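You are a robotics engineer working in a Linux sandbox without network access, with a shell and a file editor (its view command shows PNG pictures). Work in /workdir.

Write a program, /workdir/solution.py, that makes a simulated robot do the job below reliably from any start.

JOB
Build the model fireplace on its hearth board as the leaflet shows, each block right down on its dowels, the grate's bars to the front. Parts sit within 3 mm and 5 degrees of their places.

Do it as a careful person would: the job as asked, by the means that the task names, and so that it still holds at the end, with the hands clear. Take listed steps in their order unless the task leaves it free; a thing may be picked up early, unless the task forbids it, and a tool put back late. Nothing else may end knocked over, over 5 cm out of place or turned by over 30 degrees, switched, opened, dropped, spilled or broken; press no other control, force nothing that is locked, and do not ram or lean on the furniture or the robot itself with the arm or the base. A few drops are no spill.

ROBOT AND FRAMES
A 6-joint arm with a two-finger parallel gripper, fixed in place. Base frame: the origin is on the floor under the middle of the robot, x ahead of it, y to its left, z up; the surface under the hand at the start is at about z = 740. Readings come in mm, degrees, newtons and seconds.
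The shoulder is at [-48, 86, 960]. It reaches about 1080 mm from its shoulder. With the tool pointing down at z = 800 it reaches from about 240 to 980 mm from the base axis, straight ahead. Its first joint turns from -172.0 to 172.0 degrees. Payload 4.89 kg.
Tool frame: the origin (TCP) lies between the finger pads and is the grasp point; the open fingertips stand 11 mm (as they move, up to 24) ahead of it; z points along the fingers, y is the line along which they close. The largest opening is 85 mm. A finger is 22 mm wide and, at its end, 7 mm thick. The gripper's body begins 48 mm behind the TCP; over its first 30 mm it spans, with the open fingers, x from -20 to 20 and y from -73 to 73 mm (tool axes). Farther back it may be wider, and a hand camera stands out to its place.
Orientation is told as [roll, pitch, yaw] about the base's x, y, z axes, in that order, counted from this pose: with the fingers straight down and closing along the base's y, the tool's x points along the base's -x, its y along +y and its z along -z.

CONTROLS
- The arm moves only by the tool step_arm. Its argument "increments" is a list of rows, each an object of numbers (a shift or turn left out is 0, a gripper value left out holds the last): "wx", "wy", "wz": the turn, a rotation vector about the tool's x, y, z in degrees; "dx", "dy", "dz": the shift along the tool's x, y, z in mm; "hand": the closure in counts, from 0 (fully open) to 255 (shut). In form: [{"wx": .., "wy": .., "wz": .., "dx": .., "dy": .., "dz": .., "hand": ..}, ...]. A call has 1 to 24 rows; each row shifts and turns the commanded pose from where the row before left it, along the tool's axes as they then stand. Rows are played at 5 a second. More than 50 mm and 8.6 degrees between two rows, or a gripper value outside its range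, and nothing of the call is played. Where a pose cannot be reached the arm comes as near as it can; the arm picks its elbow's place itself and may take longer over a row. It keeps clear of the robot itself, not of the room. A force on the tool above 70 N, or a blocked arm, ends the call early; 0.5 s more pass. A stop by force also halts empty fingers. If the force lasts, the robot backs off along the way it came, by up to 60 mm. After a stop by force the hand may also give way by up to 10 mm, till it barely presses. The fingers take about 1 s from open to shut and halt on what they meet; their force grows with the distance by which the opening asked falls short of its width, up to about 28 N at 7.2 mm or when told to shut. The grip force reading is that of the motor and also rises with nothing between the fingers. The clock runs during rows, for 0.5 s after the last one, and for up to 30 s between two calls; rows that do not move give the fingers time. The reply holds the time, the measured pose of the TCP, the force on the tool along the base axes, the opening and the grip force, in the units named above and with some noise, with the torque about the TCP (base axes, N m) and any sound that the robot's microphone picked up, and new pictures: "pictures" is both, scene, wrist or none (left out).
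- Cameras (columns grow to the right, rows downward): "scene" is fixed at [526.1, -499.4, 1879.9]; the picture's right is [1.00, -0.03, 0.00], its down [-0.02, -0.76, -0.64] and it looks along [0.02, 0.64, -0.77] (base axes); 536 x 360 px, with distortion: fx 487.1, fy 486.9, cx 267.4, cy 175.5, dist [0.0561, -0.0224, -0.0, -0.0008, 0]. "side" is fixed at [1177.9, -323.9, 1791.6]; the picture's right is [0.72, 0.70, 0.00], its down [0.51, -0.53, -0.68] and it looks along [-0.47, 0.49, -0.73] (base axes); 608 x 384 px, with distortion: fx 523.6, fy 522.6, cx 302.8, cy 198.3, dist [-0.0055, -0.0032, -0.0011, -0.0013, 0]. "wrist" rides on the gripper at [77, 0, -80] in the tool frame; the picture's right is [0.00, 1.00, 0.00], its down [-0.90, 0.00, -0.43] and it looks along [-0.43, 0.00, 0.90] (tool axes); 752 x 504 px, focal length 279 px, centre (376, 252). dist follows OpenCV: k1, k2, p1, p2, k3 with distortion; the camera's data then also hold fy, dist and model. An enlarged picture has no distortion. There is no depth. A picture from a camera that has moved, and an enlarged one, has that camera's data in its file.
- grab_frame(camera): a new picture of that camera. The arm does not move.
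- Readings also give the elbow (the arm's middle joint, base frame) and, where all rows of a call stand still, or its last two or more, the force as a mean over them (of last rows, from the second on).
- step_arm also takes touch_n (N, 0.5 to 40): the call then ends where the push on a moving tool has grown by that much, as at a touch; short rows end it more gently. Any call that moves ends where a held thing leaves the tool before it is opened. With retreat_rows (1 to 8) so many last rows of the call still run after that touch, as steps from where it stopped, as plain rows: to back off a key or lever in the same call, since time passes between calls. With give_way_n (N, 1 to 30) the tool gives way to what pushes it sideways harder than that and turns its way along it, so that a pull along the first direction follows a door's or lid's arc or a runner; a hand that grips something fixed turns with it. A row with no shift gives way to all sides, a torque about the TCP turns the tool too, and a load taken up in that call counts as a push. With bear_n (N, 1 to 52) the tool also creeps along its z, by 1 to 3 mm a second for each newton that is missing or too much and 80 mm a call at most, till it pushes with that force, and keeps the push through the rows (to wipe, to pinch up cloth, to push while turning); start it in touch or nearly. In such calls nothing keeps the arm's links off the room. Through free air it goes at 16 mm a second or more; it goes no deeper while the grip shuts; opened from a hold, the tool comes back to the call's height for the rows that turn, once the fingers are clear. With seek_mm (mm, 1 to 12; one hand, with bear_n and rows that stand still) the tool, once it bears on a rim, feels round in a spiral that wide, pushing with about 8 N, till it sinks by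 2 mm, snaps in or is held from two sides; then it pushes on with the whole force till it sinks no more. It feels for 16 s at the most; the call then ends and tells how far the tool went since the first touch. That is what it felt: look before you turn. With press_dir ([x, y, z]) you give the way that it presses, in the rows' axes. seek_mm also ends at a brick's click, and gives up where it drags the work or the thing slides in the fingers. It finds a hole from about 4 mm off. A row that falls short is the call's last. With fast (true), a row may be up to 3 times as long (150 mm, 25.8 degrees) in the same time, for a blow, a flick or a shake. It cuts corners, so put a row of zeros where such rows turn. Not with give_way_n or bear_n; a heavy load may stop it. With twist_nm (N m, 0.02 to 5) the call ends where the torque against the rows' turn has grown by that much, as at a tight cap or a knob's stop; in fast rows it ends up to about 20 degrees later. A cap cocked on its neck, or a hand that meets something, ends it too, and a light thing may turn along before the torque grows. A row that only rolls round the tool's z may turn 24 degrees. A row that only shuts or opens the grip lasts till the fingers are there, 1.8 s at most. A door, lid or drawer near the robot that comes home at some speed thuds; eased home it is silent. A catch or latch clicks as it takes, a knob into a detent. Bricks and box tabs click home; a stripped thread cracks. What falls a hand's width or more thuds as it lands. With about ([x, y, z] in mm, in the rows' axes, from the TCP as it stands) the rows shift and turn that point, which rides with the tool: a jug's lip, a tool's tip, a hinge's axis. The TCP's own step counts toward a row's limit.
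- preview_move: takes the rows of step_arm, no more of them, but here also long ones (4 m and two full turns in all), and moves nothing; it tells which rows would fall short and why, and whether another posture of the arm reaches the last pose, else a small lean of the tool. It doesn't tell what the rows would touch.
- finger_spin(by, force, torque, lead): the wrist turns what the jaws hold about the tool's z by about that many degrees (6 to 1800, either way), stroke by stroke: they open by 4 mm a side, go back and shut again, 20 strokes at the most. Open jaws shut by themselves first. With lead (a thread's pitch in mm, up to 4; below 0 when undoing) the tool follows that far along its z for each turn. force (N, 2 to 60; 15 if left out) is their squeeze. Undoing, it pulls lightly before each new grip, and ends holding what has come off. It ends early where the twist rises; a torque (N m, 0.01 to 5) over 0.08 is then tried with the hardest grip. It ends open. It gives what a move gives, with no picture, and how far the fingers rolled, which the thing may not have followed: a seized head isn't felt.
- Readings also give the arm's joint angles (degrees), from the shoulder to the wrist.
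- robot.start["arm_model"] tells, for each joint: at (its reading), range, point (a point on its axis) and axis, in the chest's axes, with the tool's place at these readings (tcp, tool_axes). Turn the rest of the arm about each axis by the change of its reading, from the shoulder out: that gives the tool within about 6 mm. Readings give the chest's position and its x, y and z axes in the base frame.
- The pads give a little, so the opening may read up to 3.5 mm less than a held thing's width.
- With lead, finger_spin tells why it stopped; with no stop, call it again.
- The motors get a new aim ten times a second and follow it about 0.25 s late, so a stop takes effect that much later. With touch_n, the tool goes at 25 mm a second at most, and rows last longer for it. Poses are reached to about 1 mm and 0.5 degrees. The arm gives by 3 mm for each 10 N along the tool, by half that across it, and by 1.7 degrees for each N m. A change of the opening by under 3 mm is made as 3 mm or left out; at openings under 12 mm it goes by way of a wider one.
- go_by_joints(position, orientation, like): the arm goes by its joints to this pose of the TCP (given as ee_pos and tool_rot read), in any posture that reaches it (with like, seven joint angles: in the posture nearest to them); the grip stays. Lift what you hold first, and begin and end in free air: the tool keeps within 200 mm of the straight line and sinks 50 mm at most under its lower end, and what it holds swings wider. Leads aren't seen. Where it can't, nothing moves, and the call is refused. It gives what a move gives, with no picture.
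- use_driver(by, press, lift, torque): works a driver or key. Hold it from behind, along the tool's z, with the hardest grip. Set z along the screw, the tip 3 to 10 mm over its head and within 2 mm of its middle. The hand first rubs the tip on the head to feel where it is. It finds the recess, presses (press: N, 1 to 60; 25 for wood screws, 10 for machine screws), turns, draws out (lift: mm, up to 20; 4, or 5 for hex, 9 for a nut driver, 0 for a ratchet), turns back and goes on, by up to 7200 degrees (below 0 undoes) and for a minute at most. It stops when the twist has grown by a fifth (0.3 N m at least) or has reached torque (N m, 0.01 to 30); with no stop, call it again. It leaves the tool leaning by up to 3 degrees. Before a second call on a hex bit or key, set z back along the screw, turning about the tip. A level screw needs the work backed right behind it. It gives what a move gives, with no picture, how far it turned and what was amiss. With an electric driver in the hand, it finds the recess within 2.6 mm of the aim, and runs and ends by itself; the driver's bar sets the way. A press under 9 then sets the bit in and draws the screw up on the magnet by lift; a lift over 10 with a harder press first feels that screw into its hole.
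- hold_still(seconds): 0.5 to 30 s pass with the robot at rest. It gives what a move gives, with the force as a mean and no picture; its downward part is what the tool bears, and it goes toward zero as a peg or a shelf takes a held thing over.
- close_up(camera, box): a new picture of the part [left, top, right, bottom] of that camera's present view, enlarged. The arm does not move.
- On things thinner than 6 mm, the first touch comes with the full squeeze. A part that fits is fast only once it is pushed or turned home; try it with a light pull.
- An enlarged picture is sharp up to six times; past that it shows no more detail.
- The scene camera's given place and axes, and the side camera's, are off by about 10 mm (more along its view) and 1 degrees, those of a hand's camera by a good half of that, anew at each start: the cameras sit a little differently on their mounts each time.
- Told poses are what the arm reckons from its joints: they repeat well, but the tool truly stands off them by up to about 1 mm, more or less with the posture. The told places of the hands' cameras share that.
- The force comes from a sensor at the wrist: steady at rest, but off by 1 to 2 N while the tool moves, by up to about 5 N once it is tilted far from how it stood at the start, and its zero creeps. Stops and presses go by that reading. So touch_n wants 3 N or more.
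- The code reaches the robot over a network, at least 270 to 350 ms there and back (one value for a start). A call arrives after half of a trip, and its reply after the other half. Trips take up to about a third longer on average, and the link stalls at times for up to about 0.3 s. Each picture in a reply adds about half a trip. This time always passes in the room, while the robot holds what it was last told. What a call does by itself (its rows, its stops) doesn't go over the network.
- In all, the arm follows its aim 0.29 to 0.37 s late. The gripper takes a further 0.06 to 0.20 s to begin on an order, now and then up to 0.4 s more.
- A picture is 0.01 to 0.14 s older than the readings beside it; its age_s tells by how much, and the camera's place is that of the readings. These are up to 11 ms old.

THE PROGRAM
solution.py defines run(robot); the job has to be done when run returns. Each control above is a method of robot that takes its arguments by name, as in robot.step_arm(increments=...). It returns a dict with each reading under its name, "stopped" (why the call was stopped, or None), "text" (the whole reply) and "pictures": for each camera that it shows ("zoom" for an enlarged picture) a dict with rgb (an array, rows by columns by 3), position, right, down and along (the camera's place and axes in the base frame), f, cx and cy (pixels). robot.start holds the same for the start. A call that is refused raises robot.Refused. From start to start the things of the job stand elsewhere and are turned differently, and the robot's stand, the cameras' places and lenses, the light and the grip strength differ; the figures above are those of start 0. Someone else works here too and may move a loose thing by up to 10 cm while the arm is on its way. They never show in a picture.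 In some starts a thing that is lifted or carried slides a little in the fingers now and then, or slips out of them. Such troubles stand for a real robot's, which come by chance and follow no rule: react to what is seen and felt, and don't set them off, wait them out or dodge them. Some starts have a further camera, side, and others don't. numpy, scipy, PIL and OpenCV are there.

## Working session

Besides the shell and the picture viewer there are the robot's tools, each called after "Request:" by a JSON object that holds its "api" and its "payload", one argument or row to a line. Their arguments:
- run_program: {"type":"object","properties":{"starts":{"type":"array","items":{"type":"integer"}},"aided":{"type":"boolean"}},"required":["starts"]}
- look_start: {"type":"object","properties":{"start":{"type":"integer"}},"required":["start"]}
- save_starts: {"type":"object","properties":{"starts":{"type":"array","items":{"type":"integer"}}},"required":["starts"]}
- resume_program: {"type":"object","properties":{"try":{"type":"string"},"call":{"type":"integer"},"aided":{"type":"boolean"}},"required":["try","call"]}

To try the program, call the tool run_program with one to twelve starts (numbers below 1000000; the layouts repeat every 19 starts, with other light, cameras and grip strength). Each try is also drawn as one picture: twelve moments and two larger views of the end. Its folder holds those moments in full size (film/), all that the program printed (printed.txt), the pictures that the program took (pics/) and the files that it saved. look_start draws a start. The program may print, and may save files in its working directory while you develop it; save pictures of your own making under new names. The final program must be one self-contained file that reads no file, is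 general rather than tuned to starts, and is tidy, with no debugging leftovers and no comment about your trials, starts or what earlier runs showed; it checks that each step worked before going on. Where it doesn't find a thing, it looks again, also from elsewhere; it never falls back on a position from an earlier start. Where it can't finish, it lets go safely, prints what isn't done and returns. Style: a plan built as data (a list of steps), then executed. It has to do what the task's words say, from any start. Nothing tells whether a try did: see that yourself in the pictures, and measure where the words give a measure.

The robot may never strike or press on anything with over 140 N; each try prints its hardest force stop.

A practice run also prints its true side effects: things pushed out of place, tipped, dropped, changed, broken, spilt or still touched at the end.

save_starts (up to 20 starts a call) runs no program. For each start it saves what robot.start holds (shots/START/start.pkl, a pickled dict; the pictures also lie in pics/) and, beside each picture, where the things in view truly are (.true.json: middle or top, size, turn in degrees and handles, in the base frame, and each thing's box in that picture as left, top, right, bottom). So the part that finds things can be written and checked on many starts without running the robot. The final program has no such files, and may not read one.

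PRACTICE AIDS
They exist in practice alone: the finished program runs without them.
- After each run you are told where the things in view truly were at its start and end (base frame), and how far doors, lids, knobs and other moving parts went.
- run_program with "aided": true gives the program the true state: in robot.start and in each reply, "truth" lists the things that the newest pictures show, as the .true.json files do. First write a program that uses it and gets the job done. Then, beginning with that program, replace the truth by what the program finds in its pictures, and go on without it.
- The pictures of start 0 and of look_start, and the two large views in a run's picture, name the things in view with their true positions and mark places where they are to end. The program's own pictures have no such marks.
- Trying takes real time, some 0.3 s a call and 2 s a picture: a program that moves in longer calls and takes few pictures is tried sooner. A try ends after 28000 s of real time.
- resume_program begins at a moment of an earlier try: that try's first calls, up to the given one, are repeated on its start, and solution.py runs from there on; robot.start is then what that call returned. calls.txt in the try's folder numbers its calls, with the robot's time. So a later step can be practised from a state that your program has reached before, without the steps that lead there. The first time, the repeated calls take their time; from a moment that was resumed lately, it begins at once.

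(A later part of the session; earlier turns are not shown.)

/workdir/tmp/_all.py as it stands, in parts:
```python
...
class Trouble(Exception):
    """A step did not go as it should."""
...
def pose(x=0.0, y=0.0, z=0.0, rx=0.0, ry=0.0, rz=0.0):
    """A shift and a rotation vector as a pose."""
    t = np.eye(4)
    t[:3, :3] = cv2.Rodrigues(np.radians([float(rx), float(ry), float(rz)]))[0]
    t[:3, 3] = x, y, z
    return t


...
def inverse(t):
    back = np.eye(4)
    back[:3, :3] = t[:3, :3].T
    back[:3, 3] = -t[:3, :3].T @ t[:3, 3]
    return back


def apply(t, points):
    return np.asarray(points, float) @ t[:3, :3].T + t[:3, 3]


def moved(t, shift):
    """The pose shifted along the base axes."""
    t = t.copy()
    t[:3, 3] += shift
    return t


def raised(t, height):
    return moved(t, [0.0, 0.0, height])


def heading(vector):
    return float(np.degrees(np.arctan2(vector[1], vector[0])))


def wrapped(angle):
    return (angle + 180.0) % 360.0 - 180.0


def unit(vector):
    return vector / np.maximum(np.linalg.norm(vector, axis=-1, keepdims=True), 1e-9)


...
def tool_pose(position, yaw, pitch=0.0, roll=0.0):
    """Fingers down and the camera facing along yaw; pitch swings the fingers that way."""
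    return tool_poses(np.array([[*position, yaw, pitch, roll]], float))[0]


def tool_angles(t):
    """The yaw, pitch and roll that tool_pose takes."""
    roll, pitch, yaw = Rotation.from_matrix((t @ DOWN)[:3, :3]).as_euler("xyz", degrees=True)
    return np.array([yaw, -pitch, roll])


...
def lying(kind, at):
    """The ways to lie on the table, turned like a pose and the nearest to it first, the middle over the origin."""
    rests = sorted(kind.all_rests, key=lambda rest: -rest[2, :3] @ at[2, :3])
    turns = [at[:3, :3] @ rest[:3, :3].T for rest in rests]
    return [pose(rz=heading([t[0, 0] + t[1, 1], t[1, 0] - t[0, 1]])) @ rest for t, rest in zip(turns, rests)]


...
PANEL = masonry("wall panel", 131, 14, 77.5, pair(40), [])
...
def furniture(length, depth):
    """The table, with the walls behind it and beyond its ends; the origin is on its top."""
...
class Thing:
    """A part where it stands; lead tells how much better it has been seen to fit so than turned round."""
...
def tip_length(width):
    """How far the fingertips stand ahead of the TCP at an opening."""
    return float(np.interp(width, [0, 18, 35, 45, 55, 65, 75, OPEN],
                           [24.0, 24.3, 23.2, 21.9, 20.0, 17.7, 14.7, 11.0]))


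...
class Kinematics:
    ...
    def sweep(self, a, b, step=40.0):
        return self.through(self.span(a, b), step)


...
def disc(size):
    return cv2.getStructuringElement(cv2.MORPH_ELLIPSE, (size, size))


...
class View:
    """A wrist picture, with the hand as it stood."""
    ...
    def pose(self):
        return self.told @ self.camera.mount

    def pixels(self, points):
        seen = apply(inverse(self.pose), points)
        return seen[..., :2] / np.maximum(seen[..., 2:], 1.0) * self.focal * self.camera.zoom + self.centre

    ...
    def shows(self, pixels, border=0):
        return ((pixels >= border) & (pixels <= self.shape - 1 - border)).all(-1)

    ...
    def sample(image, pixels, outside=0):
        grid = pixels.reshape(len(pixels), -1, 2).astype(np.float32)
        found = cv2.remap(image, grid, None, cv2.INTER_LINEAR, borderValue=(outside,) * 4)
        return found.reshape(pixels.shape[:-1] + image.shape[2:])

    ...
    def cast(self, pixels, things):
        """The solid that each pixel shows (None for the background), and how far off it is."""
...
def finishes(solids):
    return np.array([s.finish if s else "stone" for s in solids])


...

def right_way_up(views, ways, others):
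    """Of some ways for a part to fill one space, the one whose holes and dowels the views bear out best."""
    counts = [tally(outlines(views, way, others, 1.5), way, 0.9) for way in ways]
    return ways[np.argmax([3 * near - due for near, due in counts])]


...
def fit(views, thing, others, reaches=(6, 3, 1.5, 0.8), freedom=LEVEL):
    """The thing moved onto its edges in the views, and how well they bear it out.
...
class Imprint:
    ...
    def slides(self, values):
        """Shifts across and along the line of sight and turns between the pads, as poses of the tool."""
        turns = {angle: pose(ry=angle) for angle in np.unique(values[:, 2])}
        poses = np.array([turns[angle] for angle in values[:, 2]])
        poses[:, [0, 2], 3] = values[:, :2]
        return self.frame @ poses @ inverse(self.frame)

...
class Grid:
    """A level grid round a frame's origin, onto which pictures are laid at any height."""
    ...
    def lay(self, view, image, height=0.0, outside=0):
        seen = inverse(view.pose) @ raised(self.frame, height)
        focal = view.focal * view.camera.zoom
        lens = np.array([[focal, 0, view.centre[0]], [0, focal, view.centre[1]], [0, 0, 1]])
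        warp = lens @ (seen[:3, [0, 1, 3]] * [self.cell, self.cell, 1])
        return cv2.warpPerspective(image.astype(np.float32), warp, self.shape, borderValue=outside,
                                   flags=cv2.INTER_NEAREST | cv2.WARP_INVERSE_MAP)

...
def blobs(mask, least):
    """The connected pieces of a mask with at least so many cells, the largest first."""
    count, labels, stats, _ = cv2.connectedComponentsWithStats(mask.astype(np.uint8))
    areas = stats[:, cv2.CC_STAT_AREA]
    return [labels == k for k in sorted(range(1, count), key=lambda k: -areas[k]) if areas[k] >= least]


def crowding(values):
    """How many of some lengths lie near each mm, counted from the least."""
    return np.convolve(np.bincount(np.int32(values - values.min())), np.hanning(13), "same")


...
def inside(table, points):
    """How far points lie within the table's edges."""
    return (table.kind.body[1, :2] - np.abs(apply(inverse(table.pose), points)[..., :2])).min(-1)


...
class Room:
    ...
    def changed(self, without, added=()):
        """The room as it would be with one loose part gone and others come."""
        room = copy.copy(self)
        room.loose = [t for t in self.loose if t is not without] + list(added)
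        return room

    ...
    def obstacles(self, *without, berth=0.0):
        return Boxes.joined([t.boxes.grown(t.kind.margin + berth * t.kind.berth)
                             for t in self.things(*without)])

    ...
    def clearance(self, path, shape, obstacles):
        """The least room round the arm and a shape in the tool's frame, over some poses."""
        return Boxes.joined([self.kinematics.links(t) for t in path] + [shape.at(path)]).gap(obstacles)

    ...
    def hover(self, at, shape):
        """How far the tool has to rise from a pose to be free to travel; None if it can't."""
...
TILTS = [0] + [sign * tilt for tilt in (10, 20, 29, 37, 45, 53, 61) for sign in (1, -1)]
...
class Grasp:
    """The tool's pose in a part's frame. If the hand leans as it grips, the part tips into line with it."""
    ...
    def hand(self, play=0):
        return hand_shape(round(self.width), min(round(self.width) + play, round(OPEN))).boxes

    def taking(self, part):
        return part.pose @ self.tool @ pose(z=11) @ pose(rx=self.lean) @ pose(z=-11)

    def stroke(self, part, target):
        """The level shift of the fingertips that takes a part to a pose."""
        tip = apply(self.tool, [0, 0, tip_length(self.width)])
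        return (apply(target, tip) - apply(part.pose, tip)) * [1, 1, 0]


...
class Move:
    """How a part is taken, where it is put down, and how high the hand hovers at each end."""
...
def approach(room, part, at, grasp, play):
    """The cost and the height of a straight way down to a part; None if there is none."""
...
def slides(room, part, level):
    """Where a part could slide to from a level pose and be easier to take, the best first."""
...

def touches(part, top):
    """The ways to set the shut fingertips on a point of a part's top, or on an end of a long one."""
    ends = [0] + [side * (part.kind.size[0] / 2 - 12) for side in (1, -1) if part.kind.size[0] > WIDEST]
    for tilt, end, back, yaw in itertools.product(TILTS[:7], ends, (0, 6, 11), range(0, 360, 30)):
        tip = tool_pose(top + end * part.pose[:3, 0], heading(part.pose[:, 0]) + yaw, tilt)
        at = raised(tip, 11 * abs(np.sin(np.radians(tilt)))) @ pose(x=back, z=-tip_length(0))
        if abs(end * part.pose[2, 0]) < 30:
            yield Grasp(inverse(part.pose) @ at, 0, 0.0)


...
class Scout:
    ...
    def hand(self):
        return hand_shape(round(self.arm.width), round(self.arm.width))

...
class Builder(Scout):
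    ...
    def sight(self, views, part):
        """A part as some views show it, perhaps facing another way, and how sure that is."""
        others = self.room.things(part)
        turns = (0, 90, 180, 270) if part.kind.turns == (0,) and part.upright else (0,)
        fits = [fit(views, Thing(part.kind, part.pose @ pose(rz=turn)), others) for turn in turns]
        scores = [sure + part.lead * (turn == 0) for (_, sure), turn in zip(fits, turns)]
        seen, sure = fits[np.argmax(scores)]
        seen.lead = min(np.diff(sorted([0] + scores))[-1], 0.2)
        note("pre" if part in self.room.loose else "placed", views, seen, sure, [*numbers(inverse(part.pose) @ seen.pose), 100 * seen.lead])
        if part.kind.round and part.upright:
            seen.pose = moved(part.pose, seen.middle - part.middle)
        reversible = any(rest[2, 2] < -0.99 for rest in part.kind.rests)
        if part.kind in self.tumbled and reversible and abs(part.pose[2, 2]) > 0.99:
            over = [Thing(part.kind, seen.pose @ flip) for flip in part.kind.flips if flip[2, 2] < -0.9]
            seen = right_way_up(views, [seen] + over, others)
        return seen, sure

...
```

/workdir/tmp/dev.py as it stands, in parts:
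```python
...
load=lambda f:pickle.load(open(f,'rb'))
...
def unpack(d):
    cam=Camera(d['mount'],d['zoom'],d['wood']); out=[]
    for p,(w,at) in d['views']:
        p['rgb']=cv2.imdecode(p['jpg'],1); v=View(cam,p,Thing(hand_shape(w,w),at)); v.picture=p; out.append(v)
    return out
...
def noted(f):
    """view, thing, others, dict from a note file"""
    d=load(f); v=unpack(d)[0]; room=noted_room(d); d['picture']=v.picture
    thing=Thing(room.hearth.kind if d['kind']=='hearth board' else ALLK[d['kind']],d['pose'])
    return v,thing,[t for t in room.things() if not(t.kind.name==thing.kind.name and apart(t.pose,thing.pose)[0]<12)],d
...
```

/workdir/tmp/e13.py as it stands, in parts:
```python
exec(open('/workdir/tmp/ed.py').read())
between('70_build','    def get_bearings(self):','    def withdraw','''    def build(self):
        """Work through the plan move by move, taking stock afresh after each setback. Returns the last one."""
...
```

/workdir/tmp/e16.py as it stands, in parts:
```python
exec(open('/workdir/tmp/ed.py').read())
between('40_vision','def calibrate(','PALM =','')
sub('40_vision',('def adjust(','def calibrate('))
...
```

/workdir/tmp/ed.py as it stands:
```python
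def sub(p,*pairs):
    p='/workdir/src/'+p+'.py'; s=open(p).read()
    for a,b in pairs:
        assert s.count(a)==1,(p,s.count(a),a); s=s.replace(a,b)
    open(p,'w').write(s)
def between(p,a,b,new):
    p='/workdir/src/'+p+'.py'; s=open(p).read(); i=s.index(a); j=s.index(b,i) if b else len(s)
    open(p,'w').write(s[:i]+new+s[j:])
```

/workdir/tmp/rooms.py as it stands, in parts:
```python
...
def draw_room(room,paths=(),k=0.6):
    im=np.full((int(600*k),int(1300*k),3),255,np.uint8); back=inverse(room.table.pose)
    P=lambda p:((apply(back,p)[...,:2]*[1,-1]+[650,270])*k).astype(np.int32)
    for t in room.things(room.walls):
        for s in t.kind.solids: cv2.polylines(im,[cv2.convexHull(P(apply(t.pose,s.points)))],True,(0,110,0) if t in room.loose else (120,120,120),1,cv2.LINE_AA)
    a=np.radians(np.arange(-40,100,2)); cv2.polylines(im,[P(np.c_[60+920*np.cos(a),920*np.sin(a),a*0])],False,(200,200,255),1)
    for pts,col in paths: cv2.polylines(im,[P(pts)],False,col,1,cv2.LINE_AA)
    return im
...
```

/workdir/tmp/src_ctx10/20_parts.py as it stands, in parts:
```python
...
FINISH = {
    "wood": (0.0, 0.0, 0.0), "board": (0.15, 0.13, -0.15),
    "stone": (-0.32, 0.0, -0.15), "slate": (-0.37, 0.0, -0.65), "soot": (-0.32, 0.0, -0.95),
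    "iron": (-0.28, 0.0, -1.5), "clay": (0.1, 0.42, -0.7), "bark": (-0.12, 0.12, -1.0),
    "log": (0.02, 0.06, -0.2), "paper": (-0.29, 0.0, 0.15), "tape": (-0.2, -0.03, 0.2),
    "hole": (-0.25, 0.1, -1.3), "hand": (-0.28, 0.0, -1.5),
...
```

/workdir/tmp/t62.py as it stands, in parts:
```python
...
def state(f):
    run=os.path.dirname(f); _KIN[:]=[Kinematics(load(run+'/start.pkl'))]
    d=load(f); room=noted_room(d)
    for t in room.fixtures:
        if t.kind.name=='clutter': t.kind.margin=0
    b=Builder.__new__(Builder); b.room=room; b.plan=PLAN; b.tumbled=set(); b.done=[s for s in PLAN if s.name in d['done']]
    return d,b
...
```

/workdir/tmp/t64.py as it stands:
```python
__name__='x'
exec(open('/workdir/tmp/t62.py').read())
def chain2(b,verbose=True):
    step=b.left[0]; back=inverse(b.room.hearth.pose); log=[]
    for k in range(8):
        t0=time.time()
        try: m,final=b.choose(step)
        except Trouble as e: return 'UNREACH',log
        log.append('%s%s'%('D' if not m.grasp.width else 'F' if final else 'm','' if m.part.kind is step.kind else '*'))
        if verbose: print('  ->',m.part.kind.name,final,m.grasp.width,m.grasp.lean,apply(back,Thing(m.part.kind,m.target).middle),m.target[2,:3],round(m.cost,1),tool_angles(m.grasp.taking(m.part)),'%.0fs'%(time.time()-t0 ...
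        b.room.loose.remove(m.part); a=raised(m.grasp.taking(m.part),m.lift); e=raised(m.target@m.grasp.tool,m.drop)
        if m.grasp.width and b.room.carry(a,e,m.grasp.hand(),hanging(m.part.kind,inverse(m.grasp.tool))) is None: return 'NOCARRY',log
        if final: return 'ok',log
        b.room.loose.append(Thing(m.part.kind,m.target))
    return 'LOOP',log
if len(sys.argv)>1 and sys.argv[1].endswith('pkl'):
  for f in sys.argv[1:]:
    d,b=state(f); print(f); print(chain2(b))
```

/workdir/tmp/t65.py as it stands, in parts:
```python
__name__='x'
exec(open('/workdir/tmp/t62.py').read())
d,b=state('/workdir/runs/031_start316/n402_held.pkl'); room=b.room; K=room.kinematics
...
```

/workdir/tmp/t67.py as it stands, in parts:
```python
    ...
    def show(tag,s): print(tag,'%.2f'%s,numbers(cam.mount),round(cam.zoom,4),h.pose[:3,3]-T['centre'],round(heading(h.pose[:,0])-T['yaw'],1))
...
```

View /workdir/tmp/o.png

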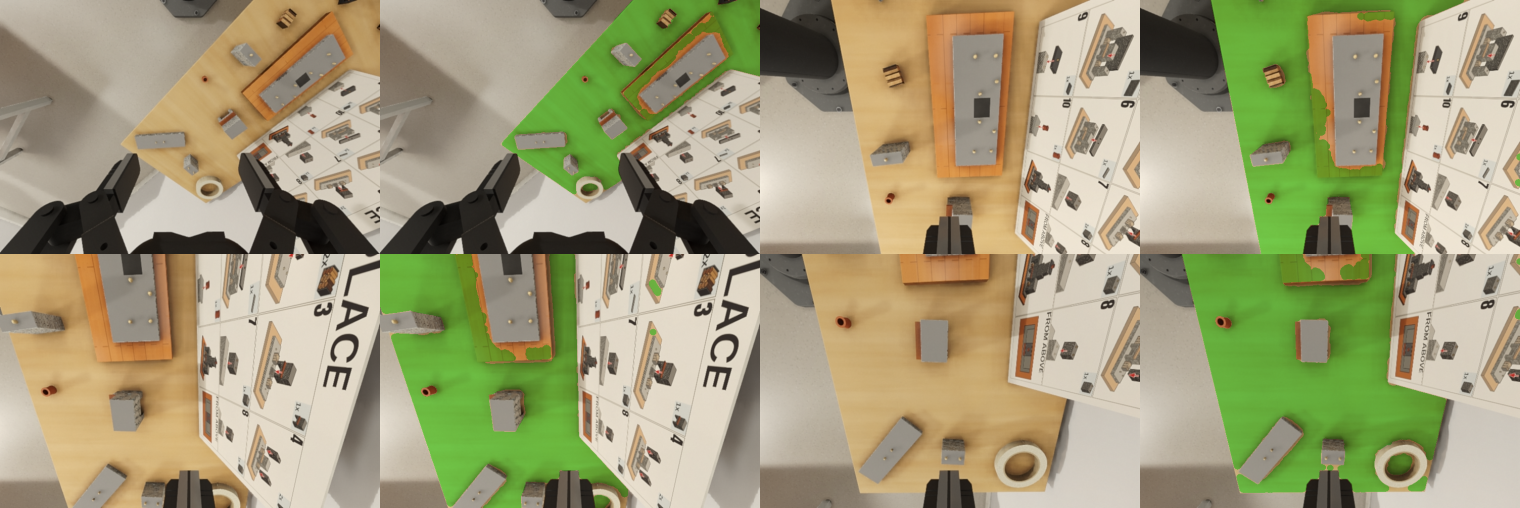

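```bash
cd /workdir; cat > tmp/t72.py <<'EOF'
exec(open('/workdir/tmp/dev.py').read())
import os
out={}
grid=Grid(pose(400,0,740.),2400,2400,4.0)
for run in sorted(glob.glob('/workdir/runs/0[23]*_start*')):
    f=run+'/n001_survey.pkl'
    if not os.path.exists(f): continue
    d=load(f); vs=unpack(d)
    if len(vs)<10: continue
    b=sum(grid.lay(v,v.bare_table) for v in vs[3:]); vs[0].camera.mount=np.eye(4)
    a=sum(grid.lay(v,v.bare_table) for v in vs[:3]); out[os.path.basename(run)]=(np.uint8(a),np.uint8(b))
pickle.dump(out,open('/workdir/tmp/votes.pkl','wb')); print(len(out))
EOF
python3 tmp/t72.py; cat > tmp/t73.py <<'EOF'
exec(open('/workdir/tmp/dev.py').read())
V=load('/workdir/tmp/votes.pkl'); grid=Grid(pose(400,0,740.),2400,2400,4.0)
M=lambda m,op,k:cv2.morphologyEx(np.uint8(m),op,disc(k)); O,C=cv2.MORPH_OPEN,cv2.MORPH_CLOSE
def size(mask):
    pieces=blobs(mask,1500)
    rows, columns = np.nonzero(M(np.any(pieces, axis=0), cv2.MORPH_GRADIENT, 3))
    rim = apply(grid.frame, np.c_[columns, rows, 0 * rows] * grid.cell)
    turn = max(np.arange(0, 90, 0.2), key=lambda turn: sum(np.square(crowding(values)).sum() for values in apply(pose(rz=-turn), rim).T[:2]))
    low, high = np.transpose([[side * (min(side * values) + crowding(side * values)[:40].argmax()) for side in (1, -1)] for values in apply(inverse(pose(rz=turn)), rim).T[:2]])
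    return sorted((high-low).round().astype(int).tolist())+[round(float(turn),1)]
def rec(m,k):
    core=M(m,O,21); return np.any([b for b in blobs(M(m,O,k),1500) if (b&(core>0)).any()],0)
for name,fn in [('old',lambda m:M(m,O,21)),('o5c25o21',lambda m:M(M(M(m,O,5),C,25),O,21)),('o3c31o21',lambda m:M(M(M(m,O,3),C,31),O,21)),('o7',lambda m:M(m,O,7)),('big o3 c31 o21',lambda m:M(M(np.any(blobs(M(m,O,3),1500),0),C,31),O,21))]:
    for k in (0,1):
        S={r:size(fn(v[k]>0)) for r,v in V.items()}; tol=(45,14)[k]
        print(name,k,[(r[:3]+r[9:],s) for r,s in S.items() if abs(s[0]-472)>tol or abs(s[1]-1200)>tol or abs(s[2]-45)>2])
EOF
python3 tmp/t73.py
```

```text
69
old 0 [('02644', [465, 1064, 45.0]), ('036348', [466, 1054, 44.8]), ('036351', [519, 1184, 43.8])]
old 1 [('036348', [469, 1059, 45.2])]
o5c25o21 0 [('036351', [557, 1187, 43.6])]
o5c25o21 1 [('02758', [514, 1200, 45.2]), ('035330', [590, 1203, 44.0]), ('036330', [588, 1199, 45.0])]
o3c31o21 0 [('036351', [559, 1186, 43.8])]
o3c31o21 1 [('02758', [555, 1200, 45.2]), ('035330', [616, 1203, 44.0]), ('036330', [607, 1199, 45.0])]
o7 0 [('036351', [572, 1186, 43.8])]
o7 1 [('02758', [519, 1199, 45.2]), ('035330', [585, 1204, 44.0]), ('036330', [578, 1200, 45.0])]
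big o3 c31 o21 0 [('036351', [558, 1186, 43.8])]
big o3 c31 o21 1 [('02758', [516, 1200, 45.0]), ('035330', [581, 1204, 44.0]), ('036330', [580, 1200, 45.0])]
```

```bash
cd /workdir; cat > tmp/e17.py <<'EOF'
exec(open('/workdir/tmp/ed.py').read())
between('45_search','def find_table(','def inside(','''def bounds(values):
    """Where some lengths crowd near the least of them, and near the greatest."""
    return np.array([side * (min(side * values) + crowding(side * values)[:40].argmax()) for side in (1, -1)])


def find_table(views, height):
    """The table and the walls round it, from the straight edges of the wood that the views show.

    Broad stretches of wood give its front and back; between those, narrow ones count too, for its ends.
    """
    grid = Grid(pose(400, 0, height), 2400, 2400, 4.0)
    wood = np.uint8(sum(grid.lay(view, view.bare_table) for view in views) > 0)

    def rim(breadth):
        pieces = blobs(cv2.morphologyEx(wood, cv2.MORPH_OPEN, disc(breadth)), 1500)
        if not pieces:
            raise Trouble("the table is not in sight")
        rows, columns = np.nonzero(cv2.morphologyEx(np.uint8(np.any(pieces, axis=0)), cv2.MORPH_GRADIENT, disc(3)))
        return apply(grid.frame, np.c_[columns, rows, 0 * rows] * grid.cell)

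    broad = rim(21)
    turn = max(np.arange(0, 90, 0.1), key=lambda turn: sum(
        np.square(crowding(values)).sum() for values in apply(pose(rz=-turn), broad).T[:2]))
    frame = max((pose(z=height, rz=turn + quarter) for quarter in range(0, 360, 90)),
                key=lambda frame: apply(inverse(frame), broad)[:, 1].min())
    sides, narrow = bounds(apply(inverse(frame), broad)[:, 1]), apply(inverse(frame), rim(3))
    ends = bounds(narrow[(narrow[:, 1] > sides[0]) & (narrow[:, 1] < sides[1]), 0])
    return [Thing(kind, frame @ pose(ends.mean(), sides.mean())) for kind in furniture(np.ptp(ends), np.ptp(sides))]


''')
EOF
python3 tmp/e17.py; cat > tmp/t74.py <<'EOF'
exec(open('/workdir/tmp/dev.py').read())
V=load('/workdir/tmp/votes.pkl'); Grid.lay=lambda s,v,im:im
class F: 
    def __init__(s,m): s.bare_table=m
for k in (0,1):
    S={r:find_table([F(v[k])],740.)[0] for r,v in V.items()}; A=np.array([[*t.kind.size[:2],heading(t.pose[:,0])] for t in S.values()])
    print(k,np.percentile(A,[0,10,50,90,100],axis=0).T,[(r,a.round().tolist()) for r,a in zip(S,A) if abs(a[0]-1200)>(45,14)[k]])
EOF
python3 tmp/t74.py
```

```text
0 [[1179.41 1186.83 1201.26 1222.84 1238.88]
 [ 437.12  464.08  473.29  490.69  518.52]
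 [ -46.3   -45.7   -45.3   -44.78  -44.4 ]] []
1 [[1195.93 1197.04 1199.06 1200.38 1203.68]
 [ 468.03  468.41  470.    471.55  476.6 ]
 [ -45.9   -45.1   -44.9   -44.8   -44.7 ]] []
```

```bash
cd /workdir; grep -n "FINISH = " -A8 src/20_parts.py; cat > tmp/t75.py <<'EOF'
exec(open('/workdir/tmp/dev.py').read())
import os
def pattern(view,thing,others):
    px=view.pixels(thing.points); lo,hi=px.min(0),px.max(0)
    g=np.stack(np.meshgrid(*np.linspace(lo,hi,70).T),-1).reshape(-1,2); g=g[view.shows(g)]
    s,_=view.cast(g,[thing]+others); own=np.array([any(x is y for y in thing.kind.solids) for x in s])
    want=np.array([FINISH[n] for n in finishes(s[own])])[:,2]; got=View.sample(view.colour,g[own])[:,2]
    return np.corrcoef(want,got)[0,1]
R=[]
fs=sorted(glob.glob('/workdir/runs/036_*/n*_p[lr]*.pkl')+glob.glob('/workdir/runs/035_*/n*_p[lr]*.pkl')+glob.glob('/workdir/runs/02[89]_*/n*_p[lr]*.pkl'))
for f in fs:
    d=load(f)
    if d['kind'] not in('log rack','fire grate'): continue
    v,t,others,d=noted(f)
    if not t.upright or len(d['views'])>1: continue
    T=min([x for x in d['truth'] if x['name']==d['kind']],key=lambda x:np.linalg.norm(x['centre']-t.middle))
    if np.linalg.norm(T['centre']-t.middle)>5 or T['tilt']>5: continue
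    if abs(wrapped(T['yaw']-heading(t.pose[:,0])))>90: t=Thing(t.kind,t.pose@pose(rz=180))
    fits=[fit([v],Thing(t.kind,t.pose@pose(rz=a)),others) for a in (0,90,180,270)]
    p=[pattern(v,x,others) for x,_ in fits]; s=[x for _,x in fits]
    R.append((f[14:-4],d['kind'],'placed' in f,s[0]-max(s[1:]),p[0]-max(p[1:]),p[0]))
pickle.dump(R,open('/workdir/tmp/R.pkl','wb'))
for k in('log rack','fire grate'):
  for pl in (False,True):
    X=[r for r in R if r[1]==k and r[2]==pl]; A=np.array([r[3:] for r in X]); print(k,pl,len(A),np.percentile(A,[0,5,20,50,100],axis=0).T)
    print([(r[0],round(r[3],2),round(r[4],2)) for r in X if min(r[3:5])<0.04][:6] if not pl else '')
EOF
timeout 570 python3 tmp/t75.py 2>&1 | sed 's/np.float64//g'
```

```text
7:FINISH = {
8-    "wood": (0.0, 0.0, 0.0), "board": (0.15, 0.13, -0.15),
9-    "stone": (-0.32, 0.0, -0.15), "slate": (-0.37, 0.0, -0.65), "soot": (-0.32, 0.0, -0.95),
10-    "iron": (-0.28, 0.0, -1.5), "clay": (0.1, 0.42, -0.7), "bark": (-0.12, 0.12, -1.0),
11-    "log": (0.02, 0.06, -0.2), "paper": (-0.29, 0.0, 0.15), "tape": (-0.2, -0.03, 0.2),
12-    "hole": (-0.25, 0.1, -1.3), "hand": (-0.28, 0.0, -1.5),
13-}
14-
15-
numpy/lib/_function_base_impl.py:3065: RuntimeWarning: invalid value encountered in divide
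  c /= stddev[:, None]
numpy/lib/_function_base_impl.py:3066: RuntimeWarning: invalid value encountered in divide
  c /= stddev[None, :]
log rack False 93 [[-0.05  0.1   0.14  0.21  0.38]
 [ 0.04  0.09  0.14  0.23  0.6 ]
 [ 0.47  0.57  0.68  0.73  0.91]]
[('036_start348/n096_pre', (-0.05), (0.07))]
log rack True 68 [[0.01 0.04 0.1  0.16 0.27]
 [0.05 0.12 0.18 0.21 0.57]
 [0.63 0.65 0.73 0.8  0.9 ]]

fire grate False 52 [[0.02 0.1  0.13 0.15 0.34]
 [ nan  nan  nan  nan  nan]
 [ nan  nan  nan  nan  nan]]
[('036_start330/n017_pre', (0.04), (nan)), ('036_start345/n017_pre', (0.02), (nan))]
fire grate True 35 [[0.12 0.13 0.17 0.24 0.32]
 [ nan  nan  nan  nan  nan]
 [ nan  nan  nan  nan  nan]]
```

```bash
cd /workdir; cat > tmp/e18.py <<'EOF'
exec(open('/workdir/tmp/ed.py').read())
sub('40_vision',('def right_way_up(','''def shading(view, thing, others):
    """How well the light and dark of a part's finishes agree with a view; 0 if it has only one."""
    outline = view.pixels(thing.points)
    pixels = np.dstack(np.meshgrid(*np.linspace(outline.min(0), outline.max(0), 70).T)).reshape(-1, 2)
    solids = view.cast(pixels, [thing] + others)[0]
    own = view.shows(pixels) & [solid in thing.kind.solids for solid in solids]
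    due = [FINISH[name][2] for name in finishes(solids[own])]
    return np.corrcoef(due, View.sample(view.colour, pixels[own])[:, 2])[0, 1] if len(set(due)) > 1 else 0.0


def right_way_up('''))
sub('70_build',('''        scores = [sure + part.lead * (turn == 0) for (_, sure), turn in zip(fits, turns)]
''','''        scores = [sure + part.lead * (turn == 0) + sum(shading(view, way, others) / len(views) for view in views)
                  for (way, sure), turn in zip(fits, turns)]
'''))
EOF
python3 tmp/e18.py; grep -n -B1 "^class Solid" src/*.py
sed -i "s/^def pattern(view,thing,others):/def pattern(*a): return shading(*a)\ndef old(view,thing,others):/; s/'log rack','fire grate'/'chimney breast',/g" tmp/t75.py; timeout 500 python3 tmp/t75.py 2>&1 | sed 's/np.float64//g'
awk '/AWKWARD wall/{f=1} f' runs/036_start346/log.txt | grep -E "dragged|==|fallen" | tail -n +4 | cut -c1-150 | head -32
```

```text
src/20_parts.py-15-
src/20_parts.py:16:class Solid:
Traceback (most recent call last):
  File "/workdir/tmp/t75.py", line 26, in <module>
    X=[r for r in R if r[1]==k and r[2]==pl]; A=np.array([r[3:] for r in X]); print(k,pl,len(A),np.percentile(A,[0,5,20,50,100],axis=0).T)
                                                                                                ~~~~~~~~~~~~~^^^^^^^^^^^^^^^^^^^^^^^^^^
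IndexError: index -1 is out of bounds for axis 0 with size 0
147 c463 fallen wall panel 0.71 [2.8, -0.2, -8.6, 5.1] true-est(tool) [0.8, -0.1, 1.6] yaw -1 tilt 59
151 c480 fallen wall panel 0.73 [2.3, 0.1, 8.6, 5.0] true-est(tool) [0.7, -0.1, 1.6] yaw -1 tilt 59
153 c480 == wall panel 0.00 [8.0, 4.6, -60.1, -57.3, 29.1, 51.6, 71.8, 30.0, 0.1, 8.6, 5.0] 
156 c492 dragged    0.00 [79.1, -102.4, -0.0, 0.8, 0.4, 0.5] true-est(tool) [-128.2, -17.5, 10.0] yaw 1 tilt 74
158 c510 fallen wall panel 0.61 [4.0, 0.8, -9.9, 1.0] true-est(tool) [0.8, -0.3, -2.1] yaw 0 tilt 74
160 c510 == wall panel 0.00 [-10.0, -28.7, 77.9, -6.8, -31.5, 46.2, 92.5, 38.9, 0.8, -9.9, 1.0] 
163 c522 dragged    0.00 [83.0, -86.2, -0.0, 0.7, 0.5, -0.1] true-est(tool) [-100.8, 60.3, 7.5] yaw -1 tilt 79
165 c540 fallen wall panel 0.53 [4.4, -1.1, -9.7, 2.0] true-est(tool) [1.2, 0.7, 2.0] yaw -1 tilt 79
166 c540 fallen wall panel 0.57 [3.2, -0.3, 9.9, -1.7] true-est(tool) [0.9, 6.2, -2.8] yaw 1 tilt 79
167 c543 fallen wall panel 0.23 [0.0, 0.8, -8.5, 5.2] true-est(tool) [296.9, 422.5, -212.2] yaw 65 tilt 79
169 c543 == wall panel 0.00 [90.0, 78.2, -6.1, -2.5, -30.4, 43.6, 72.9, 39.0, -1.1, -9.7, 2.0] 
172 c556 dragged    0.00 [78.7, -75.6, -0.0, 0.6, 0.1, 0.9] true-est(tool) [3.5, 108.3, -12.0] yaw -0 tilt 82
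174 c574 fallen wall panel 0.48 [4.1, 0.8, -10.0, 0.0] true-est(tool) [0.4, -0.8, -14.3] yaw 1 tilt 82
175 c574 fallen wall panel 0.51 [4.7, -1.0, 9.9, 0.2] true-est(tool) [0.5, -0.6, -13.3] yaw 1 tilt 82
176 c574 fallen wall panel 0.16 [1.9, -0.8, 8.6, 5.1] true-est(tool) [-548.6, -116.9, 12.5] yaw 69 tilt 82
178 c574 == wall panel 0.00 [178.7, 29.9, -82.2, 54.4, -32.7, 42.0, 72.4, 42.1, -1.1, -9.7, 2.0] 
181 c586 dragged    0.00 [78.1, -74.7, -0.0, 1.3, 0.5, 1.0] true-est(tool) [-91.9, 58.7, 5.1] yaw 0 tilt 85
183 c604 fallen wall panel 0.40 [3.9, 0.2, -10.0, -0.5] true-est(tool) [0.8, 0.3, -7.9] yaw 2 tilt 85
184 c604 fallen wall panel 0.60 [3.4, -0.4, 9.7, 2.5] true-est(tool) [0.4, -0.2, -0.8] yaw 1 tilt 85
185 c607 fallen wall panel 0.24 [1.6, -2.4, 6.6, 7.1] true-est(tool) [-251.6, 397.9, -308.8] yaw 65 tilt 85
189 c625 fallen wall panel 0.56 [3.6, -0.1, -9.7, 2.6] true-est(tool) [0.8, -0.4, -4.5] yaw 1 tilt 85
190 c625 fallen wall panel 0.44 [4.4, 0.5, -9.9, -0.9] true-est(tool) [0.5, -1.4, -12.7] yaw 1 tilt 85
191 c628 fallen wall panel 0.23 [2.3, -0.4, 8.4, 5.3] true-est(tool) [298.7, 427.1, -211.4] yaw 67 tilt 85
195 c644 fallen wall panel 0.40 [3.4, 1.1, 9.9, -0.6] true-est(tool) [2.3, 1.0, -8.3] yaw -2 tilt 85
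196 c644 fallen wall panel 0.48 [3.9, -0.1, -10.0, -0.6] true-est(tool) [0.8, -1.4, -11.9] yaw 1 tilt 85
197 c644 fallen wall panel 0.28 [0.0, 1.0, -8.2, 5.6] true-est(tool) [-547.8, -115.1, 19.2] yaw 64 tilt 85
198 c655 fallen wall panel 0.38 [3.1, -0.6, -10.0, -0.8] true-est(tool) [-0.1, -1.1, -12.7] yaw 0 tilt 85
199 c665 fallen wall panel 0.49 [3.7, -0.4, -10.0, 0.0] true-est(tool) [3.3, 1.4, -10.6] yaw 0 tilt 85
200 c675 fallen wall panel 0.45 [2.0, -1.4, -9.9, 0.9] true-est(tool) [-1.0, -3.5, 4.0] yaw 0 tilt 85
201 c684 fallen wall panel 0.15 [2.2, 0.5, 0.5, -10.0] true-est(tool) [84.6, 8.5, 48.3] yaw 5 tilt 85
202 c692 fallen wall panel 0.16 [0.0, -7.1, 2.2, -6.7] true-est(tool) [48.8, -73.5, 38.7] yaw -64 tilt 85
203 c702 fallen wall panel 0.30 [1.1, -5.0, -8.0, -3.3] true-est(tool) [87.0, -79.5, 61.9] yaw -43 tilt 85
```

```bash
cd /workdir; for f in runs/036_*/log.txt; do awk -v F=${f:14:3} '/== /{p=$0; sub(/.*== /,"",p); sub(/ +[01]\.00.*/,"",p)} /dragged/&&p!="wall panel"{$3="";$4="";print F,p,$0}' $f; done | cut -c1-150; sed -i "s/t.middle)>5 or/t.middle)>9 or/" tmp/t75.py; timeout 500 python3 tmp/t75.py 2>&1 | sed 's/np.float64//g' | tail -9; grep -n "^PANEL\|^LINTEL" src/20_parts.py
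```

```text
330 grate 18 c90   [-28.3, -11.0, 0.0, 1.7, 0.2, 2.7] true-est(tool) [2.1, 3.7, 0.6] yaw -1 tilt 0
344 grate 18 c90   [31.2, -62.9, 0.0, -0.7, 3.4, 5.5] true-est(tool) [-0.5, -3.8, -3.0] yaw -1 tilt 14
346 left log rack 53 c216   [-48.6, -34.5, 0.0, 2.4, 2.5, 6.0] true-est(tool) [2.1, -2.1, 0.1] yaw 1 tilt 0
chimney breast False 36 [[0.23 0.28 0.31 0.44 0.61]
 [0.03 0.06 0.19 0.45 0.73]
 [0.37 0.41 0.55 0.67 0.86]]
[('036_start347/n080_pre', (0.51), (0.03))]
chimney breast True 33 [[ 0.07  0.11  0.17  0.4   0.66]
 [-0.06 -0.02  0.03  0.13  0.67]
 [ 0.21  0.3   0.53  0.62  0.79]]

152:PANEL = masonry("wall panel", 131, 14, 77.5, pair(40), [])
153:LINTEL = masonry("lintel", 172.3, 53.3, 15.1, pair(76.2), pair(14))
```

```bash
cd /workdir; cat > tmp/e19.py <<'EOF'
exec(open('/workdir/tmp/ed.py').read())
between('50_room','def touches(',None,'''def touches(part, upward):
    """The ways to set the shut fingertips on a part's upper face: in its middle, or near the rim of a large one."""
    reaches = [(0, size / 2 - 12, 12 - size / 2) if size > 60 and not up else (up,)
               for size, up in zip(part.kind.size, upward)]
    points = apply(part.pose, part.kind.body.mean(0) + list(itertools.product(*reaches)))
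    for tilt, point, back, yaw in itertools.product(TILTS[:9], points, (0, 6, 11), range(0, 360, 30)):
        tip = tool_pose(point, heading(part.pose[:, 0]) + yaw, tilt)
        at = raised(tip, 11 * abs(np.sin(np.radians(tilt)))) @ pose(x=back, z=-tip_length(0))
        if abs(point[2] - points[0, 2]) < 30:
            yield Grasp(inverse(part.pose) @ at, 0, 0.0)


def plan_drag(room, part, places):
    """The move that draws a part, under the fingertips, away from what it lies or leans against."""
    kind, rest = part.kind, room.changed(part)
    upward = max(np.vstack([np.diag(kind.size), -np.diag(kind.size)]) / 2,
                 key=lambda half: part.pose[2, :3] @ half / np.linalg.norm(half) ** 1.4)
    foot, top = apply(part.pose, kind.body.mean(0) + [-upward, upward])
    level = next((way for way in lying(kind, part.pose) if way[2, :3] @ unit(upward) > 0.9), None)
    if level is None:
        return None
    targets = slides(room, part, moved(level, [*foot[:2], part.points[:, 2].min()]))
    tries = sum(np.linalg.norm(at[:3, 3] - top) < max(kind.size) / 2 + 25 for at in room.barred)
    targets = list(np.roll(targets, -tries, axis=0))
    for grasp in touches(part, upward) if targets else []:
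        at = grasp.taking(part)
        start = approach(rest, part, at, grasp, 0)
        for target in targets if start else []:
            stroke = grasp.stroke(part, target)
            paths = [room.kinematics.sweep(moved(at, stroke * [0, 0, sunk]), moved(at, stroke * [1, 1, sunk]), 10)
                     for sunk in (0, 1)]
            if all(path and rest.clearance(path, grasp.hand(), rest.obstacles()) > 1.2 for path in paths):
                drop = rest.hover(paths[1][-1], grasp.hand())
                if drop is not None:
                    return Move(part, grasp, target, start[1], max(drop, 30), 0.0)
    return None
''')
sub('50_room',('"""The level shift of the fingertips','"""The shift of the fingertips'),('return (apply(target, tip) - apply(part.pose, tip)) * [1, 1, 0]','return apply(target, tip) - apply(part.pose, tip)'))
EOF
python3 tmp/e19.py; grep -n -A14 "^def lying" src/*.py | cut -d- -f3-; cat tmp/h_drag*.py 2>/dev/null | grep -n "bear" | head -5; ls runs/036_start351/*survey* | tr '\n' ' '; (timeout 550 python3 tmp/t64.py runs/036_start346/n148_survey.pkl runs/036_start347/n135_survey.pkl runs/036_start347/n142_survey.pkl > tmp/a.txt 2>&1 &) ; timeout 550 python3 tmp/t64.py runs/036_start351/n139_survey.pkl runs/036_start348/n219_survey.pkl runs/029_start207/n151_survey.pkl 2>&1 | cut -c1-160; sleep 30; cut -c1-160 tmp/a.txt
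```

```text
src/20_parts.py:107:def lying(kind, at):
    """The ways to lie on the table, turned like a pose and the nearest to it first, the middle over the origin."""
    rests = sorted(kind.all_rests, key=lambda rest: -rest[2, :3] @ at[2, :3])
    turns = [at[:3, :3] @ rest[:3, :3].T for rest in rests]
    return [pose(rz=heading([t[0, 0] + t[1, 1], t[1, 0] - t[0, 1]])) @ rest for t, rest in zip(turns, rests)]


def masonry(name, length, width, height, sockets, pegs):
    """A brick block; its facing stands a little proud of its body."""
    x, y = length / 2 + 0.3, width / 2 + 0.2
    return Kind(name, (length, width, height),
                [cuboid("stone", -x, x, -y, y, 0, height)] + holes(sockets) + dowels(pegs, height))


def pair(x=0.0, y=0.0):
runs/036_start351/n001_survey.pkl runs/036_start351/n003_survey.pkl runs/036_start351/n012_survey.pkl runs/036_start351/n018_survey.pkl runs/036_start351/n042_survey.pkl runs/036_start351/n050_survey.pkl runs/036_start351/n133_survey.pkl runs/036_start351/n139_survey.pkl runs/036_start351/n144_survey.pkl runs/036_start351/n146_survey.pkl runs/036_start351/n151_survey.pkl runs/036_start351/n155_survey.pkl runs/036_start351/n157_survey.pkl runs/036_start351/n160_survey.pkl runs/036_start351/n165_survey.pkl runs/036_start351/n168_survey.pkl runs/036_start351/n170_survey.pkl runs/036_start351/n172_survey.pkl runs/036_start351/n174_survey.pkl runs/036_start351/n178_survey.pkl runs/036_start351/n180_survey.pkl runs/036_start351/n184_survey.pkl runs/036_start351/n186_survey.pkl runs/036_start351/n189_survey.pkl runs/036_start351/n191_survey.pkl runs/036_start351/n195_survey.pkl runs/036_start351/n200_survey.pkl runs/036_start351/n204_survey.pkl runs/036_start351/n206_survey.pkl runs/036_start351/n208_survey.pkl runs/036_start351/n210_survey.pkl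 runs/036_start351/n214_survey.pkl runs/036_start351/n216_survey.pkl runs/036_start351/n218_survey.pkl runs/036_start351/n220_survey.pkl runs/036_start351/n222_survey.pkl runs/036_start351/n224_survey.pkl runs/036_start351/n228_survey.pkl runs/036_start351/n230_survey.pkl runs/036_start351/n232_survey.pkl runs/036_start351/n234_survey.pkl runs/036_start351/n236_survey.pkl runs/036_start351/n238_survey.pkl runs/036_start351/n242_survey.pkl runs/036_start351/n139_survey.pkl
('UNREACH', [])
runs/036_start348/n219_survey.pkl
  -> wall panel False 0 0.0 [285.91  45.6    7.44] [0. 1. 0.] 0.0 [47.5 -0.   0. ] 3s
  -> wall panel False 77.5 0 [296.64  34.86  65.8 ] [ 1. -0.  0.] 6.3 [-42.56  29.    -0.  ] 2s
  -> wall panel False 14 0 [265.73   5.79  65.8 ] [ 1. -0.  0.] 2.4 [135.  -0.  -0.] 15s
  -> wall panel False 14 0 [264.82 -24.19  38.75] [0. 0. 1.] 8.0 [135.  29.  -0.] 4s
  -> wall panel True 14 0 [-0.   42.2  75.75] [0. 0. 1.] 4.2 [45. -0.  0.] 4s
('ok', ['D', 'm', 'm', 'm', 'F'])
runs/029_start207/n151_survey.pkl
  -> wall panel False 0 0.0 [-62.91  83.24  39.08] [0. 0. 1.] 0.0 [44.91 10.    0.  ] 27s
  -> wall panel True 14 -16 [ 0.   42.2  75.75] [0. 0. 1.] 9.8 [-45.08  20.    16.  ] 18s
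('ok', ['D', 'F'])
runs/036_start346/n148_survey.pkl
('UNREACH', [])
runs/036_start347/n135_survey.pkl
('UNREACH', [])
runs/036_start347/n142_survey.pkl
('UNREACH', [])
```

```bash
cd /workdir; cat > tmp/t76.py <<'EOF'
__name__='x'
exec(open('/workdir/tmp/t62.py').read())
ims=[]
for f in sys.argv[1:]:
    d,b=state('runs/036_start%s_survey.pkl'%f); room=b.room; part=[t for t in room.loose if t.kind is PANEL][0]; kind,rest=PANEL,room.changed(part); back=inverse(room.hearth.pose)
    upward = max(np.vstack([np.diag(kind.size), -np.diag(kind.size)]) / 2, key=lambda half: part.pose[2, :3] @ half / np.linalg.norm(half) ** 1.4)
    foot, top = apply(part.pose, kind.body.mean(0) + [-upward, upward])
    level = next((way for way in lying(kind, part.pose) if way[2, :3] @ unit(upward) > 0.9), None)
    T=slides(room, part, moved(level, [*foot[:2], part.points[:, 2].min()]))
    G=[g for g in touches(part,upward) if approach(rest,part,g.taking(part),g,0)]
    print(f,apply(back,part.middle).round(),[apply(back,Thing(kind,t).middle).round()[:2].tolist() for t in T],len(G),[(tool_angles(g.taking(part)).round()[:2].tolist(),apply(back@g.taking(part),[0,0,24]).round().tolist()) for g in G[::max(1,len(G)//3)]])
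    im=draw_room(room,k=1.0); c=int(apply(inverse(room.table.pose),room.hearth.middle)[0]+650); ims.append(im[20:500,c-330:c+330])
cv2.imwrite('/workdir/tmp/o.png',np.hstack(ims))
EOF
python3 tmp/t76.py 351/n139 346/n148 347/n142
```

```text
351/n139 [ 67. 102.  34.] [] 68 [([47.0, -0.0], [68.0, 86.0, 39.0]), ([47.0, 20.0], [121.0, 107.0, 59.0]), ([-73.0, -29.0], [122.0, 82.0, 24.0]), ([-73.0, -37.0], [118.0, 84.0, 29.0])]
346/n148 [-34. 112.  28.] [] 74 [([43.0, -0.0], [-34.0, 109.0, 34.0]), ([43.0, 10.0], [17.0, 134.0, 47.0]), ([103.0, 20.0], [26.0, 136.0, 46.0]), ([-77.0, -37.0], [12.0, 141.0, 56.0])]
347/n142 [ 15. 112.  32.] [] 36 [([47.0, -0.0], [17.0, 101.0, 37.0]), ([47.0, 10.0], [66.0, 130.0, 56.0]), ([-103.0, -29.0], [9.0, 130.0, 64.0])]
```

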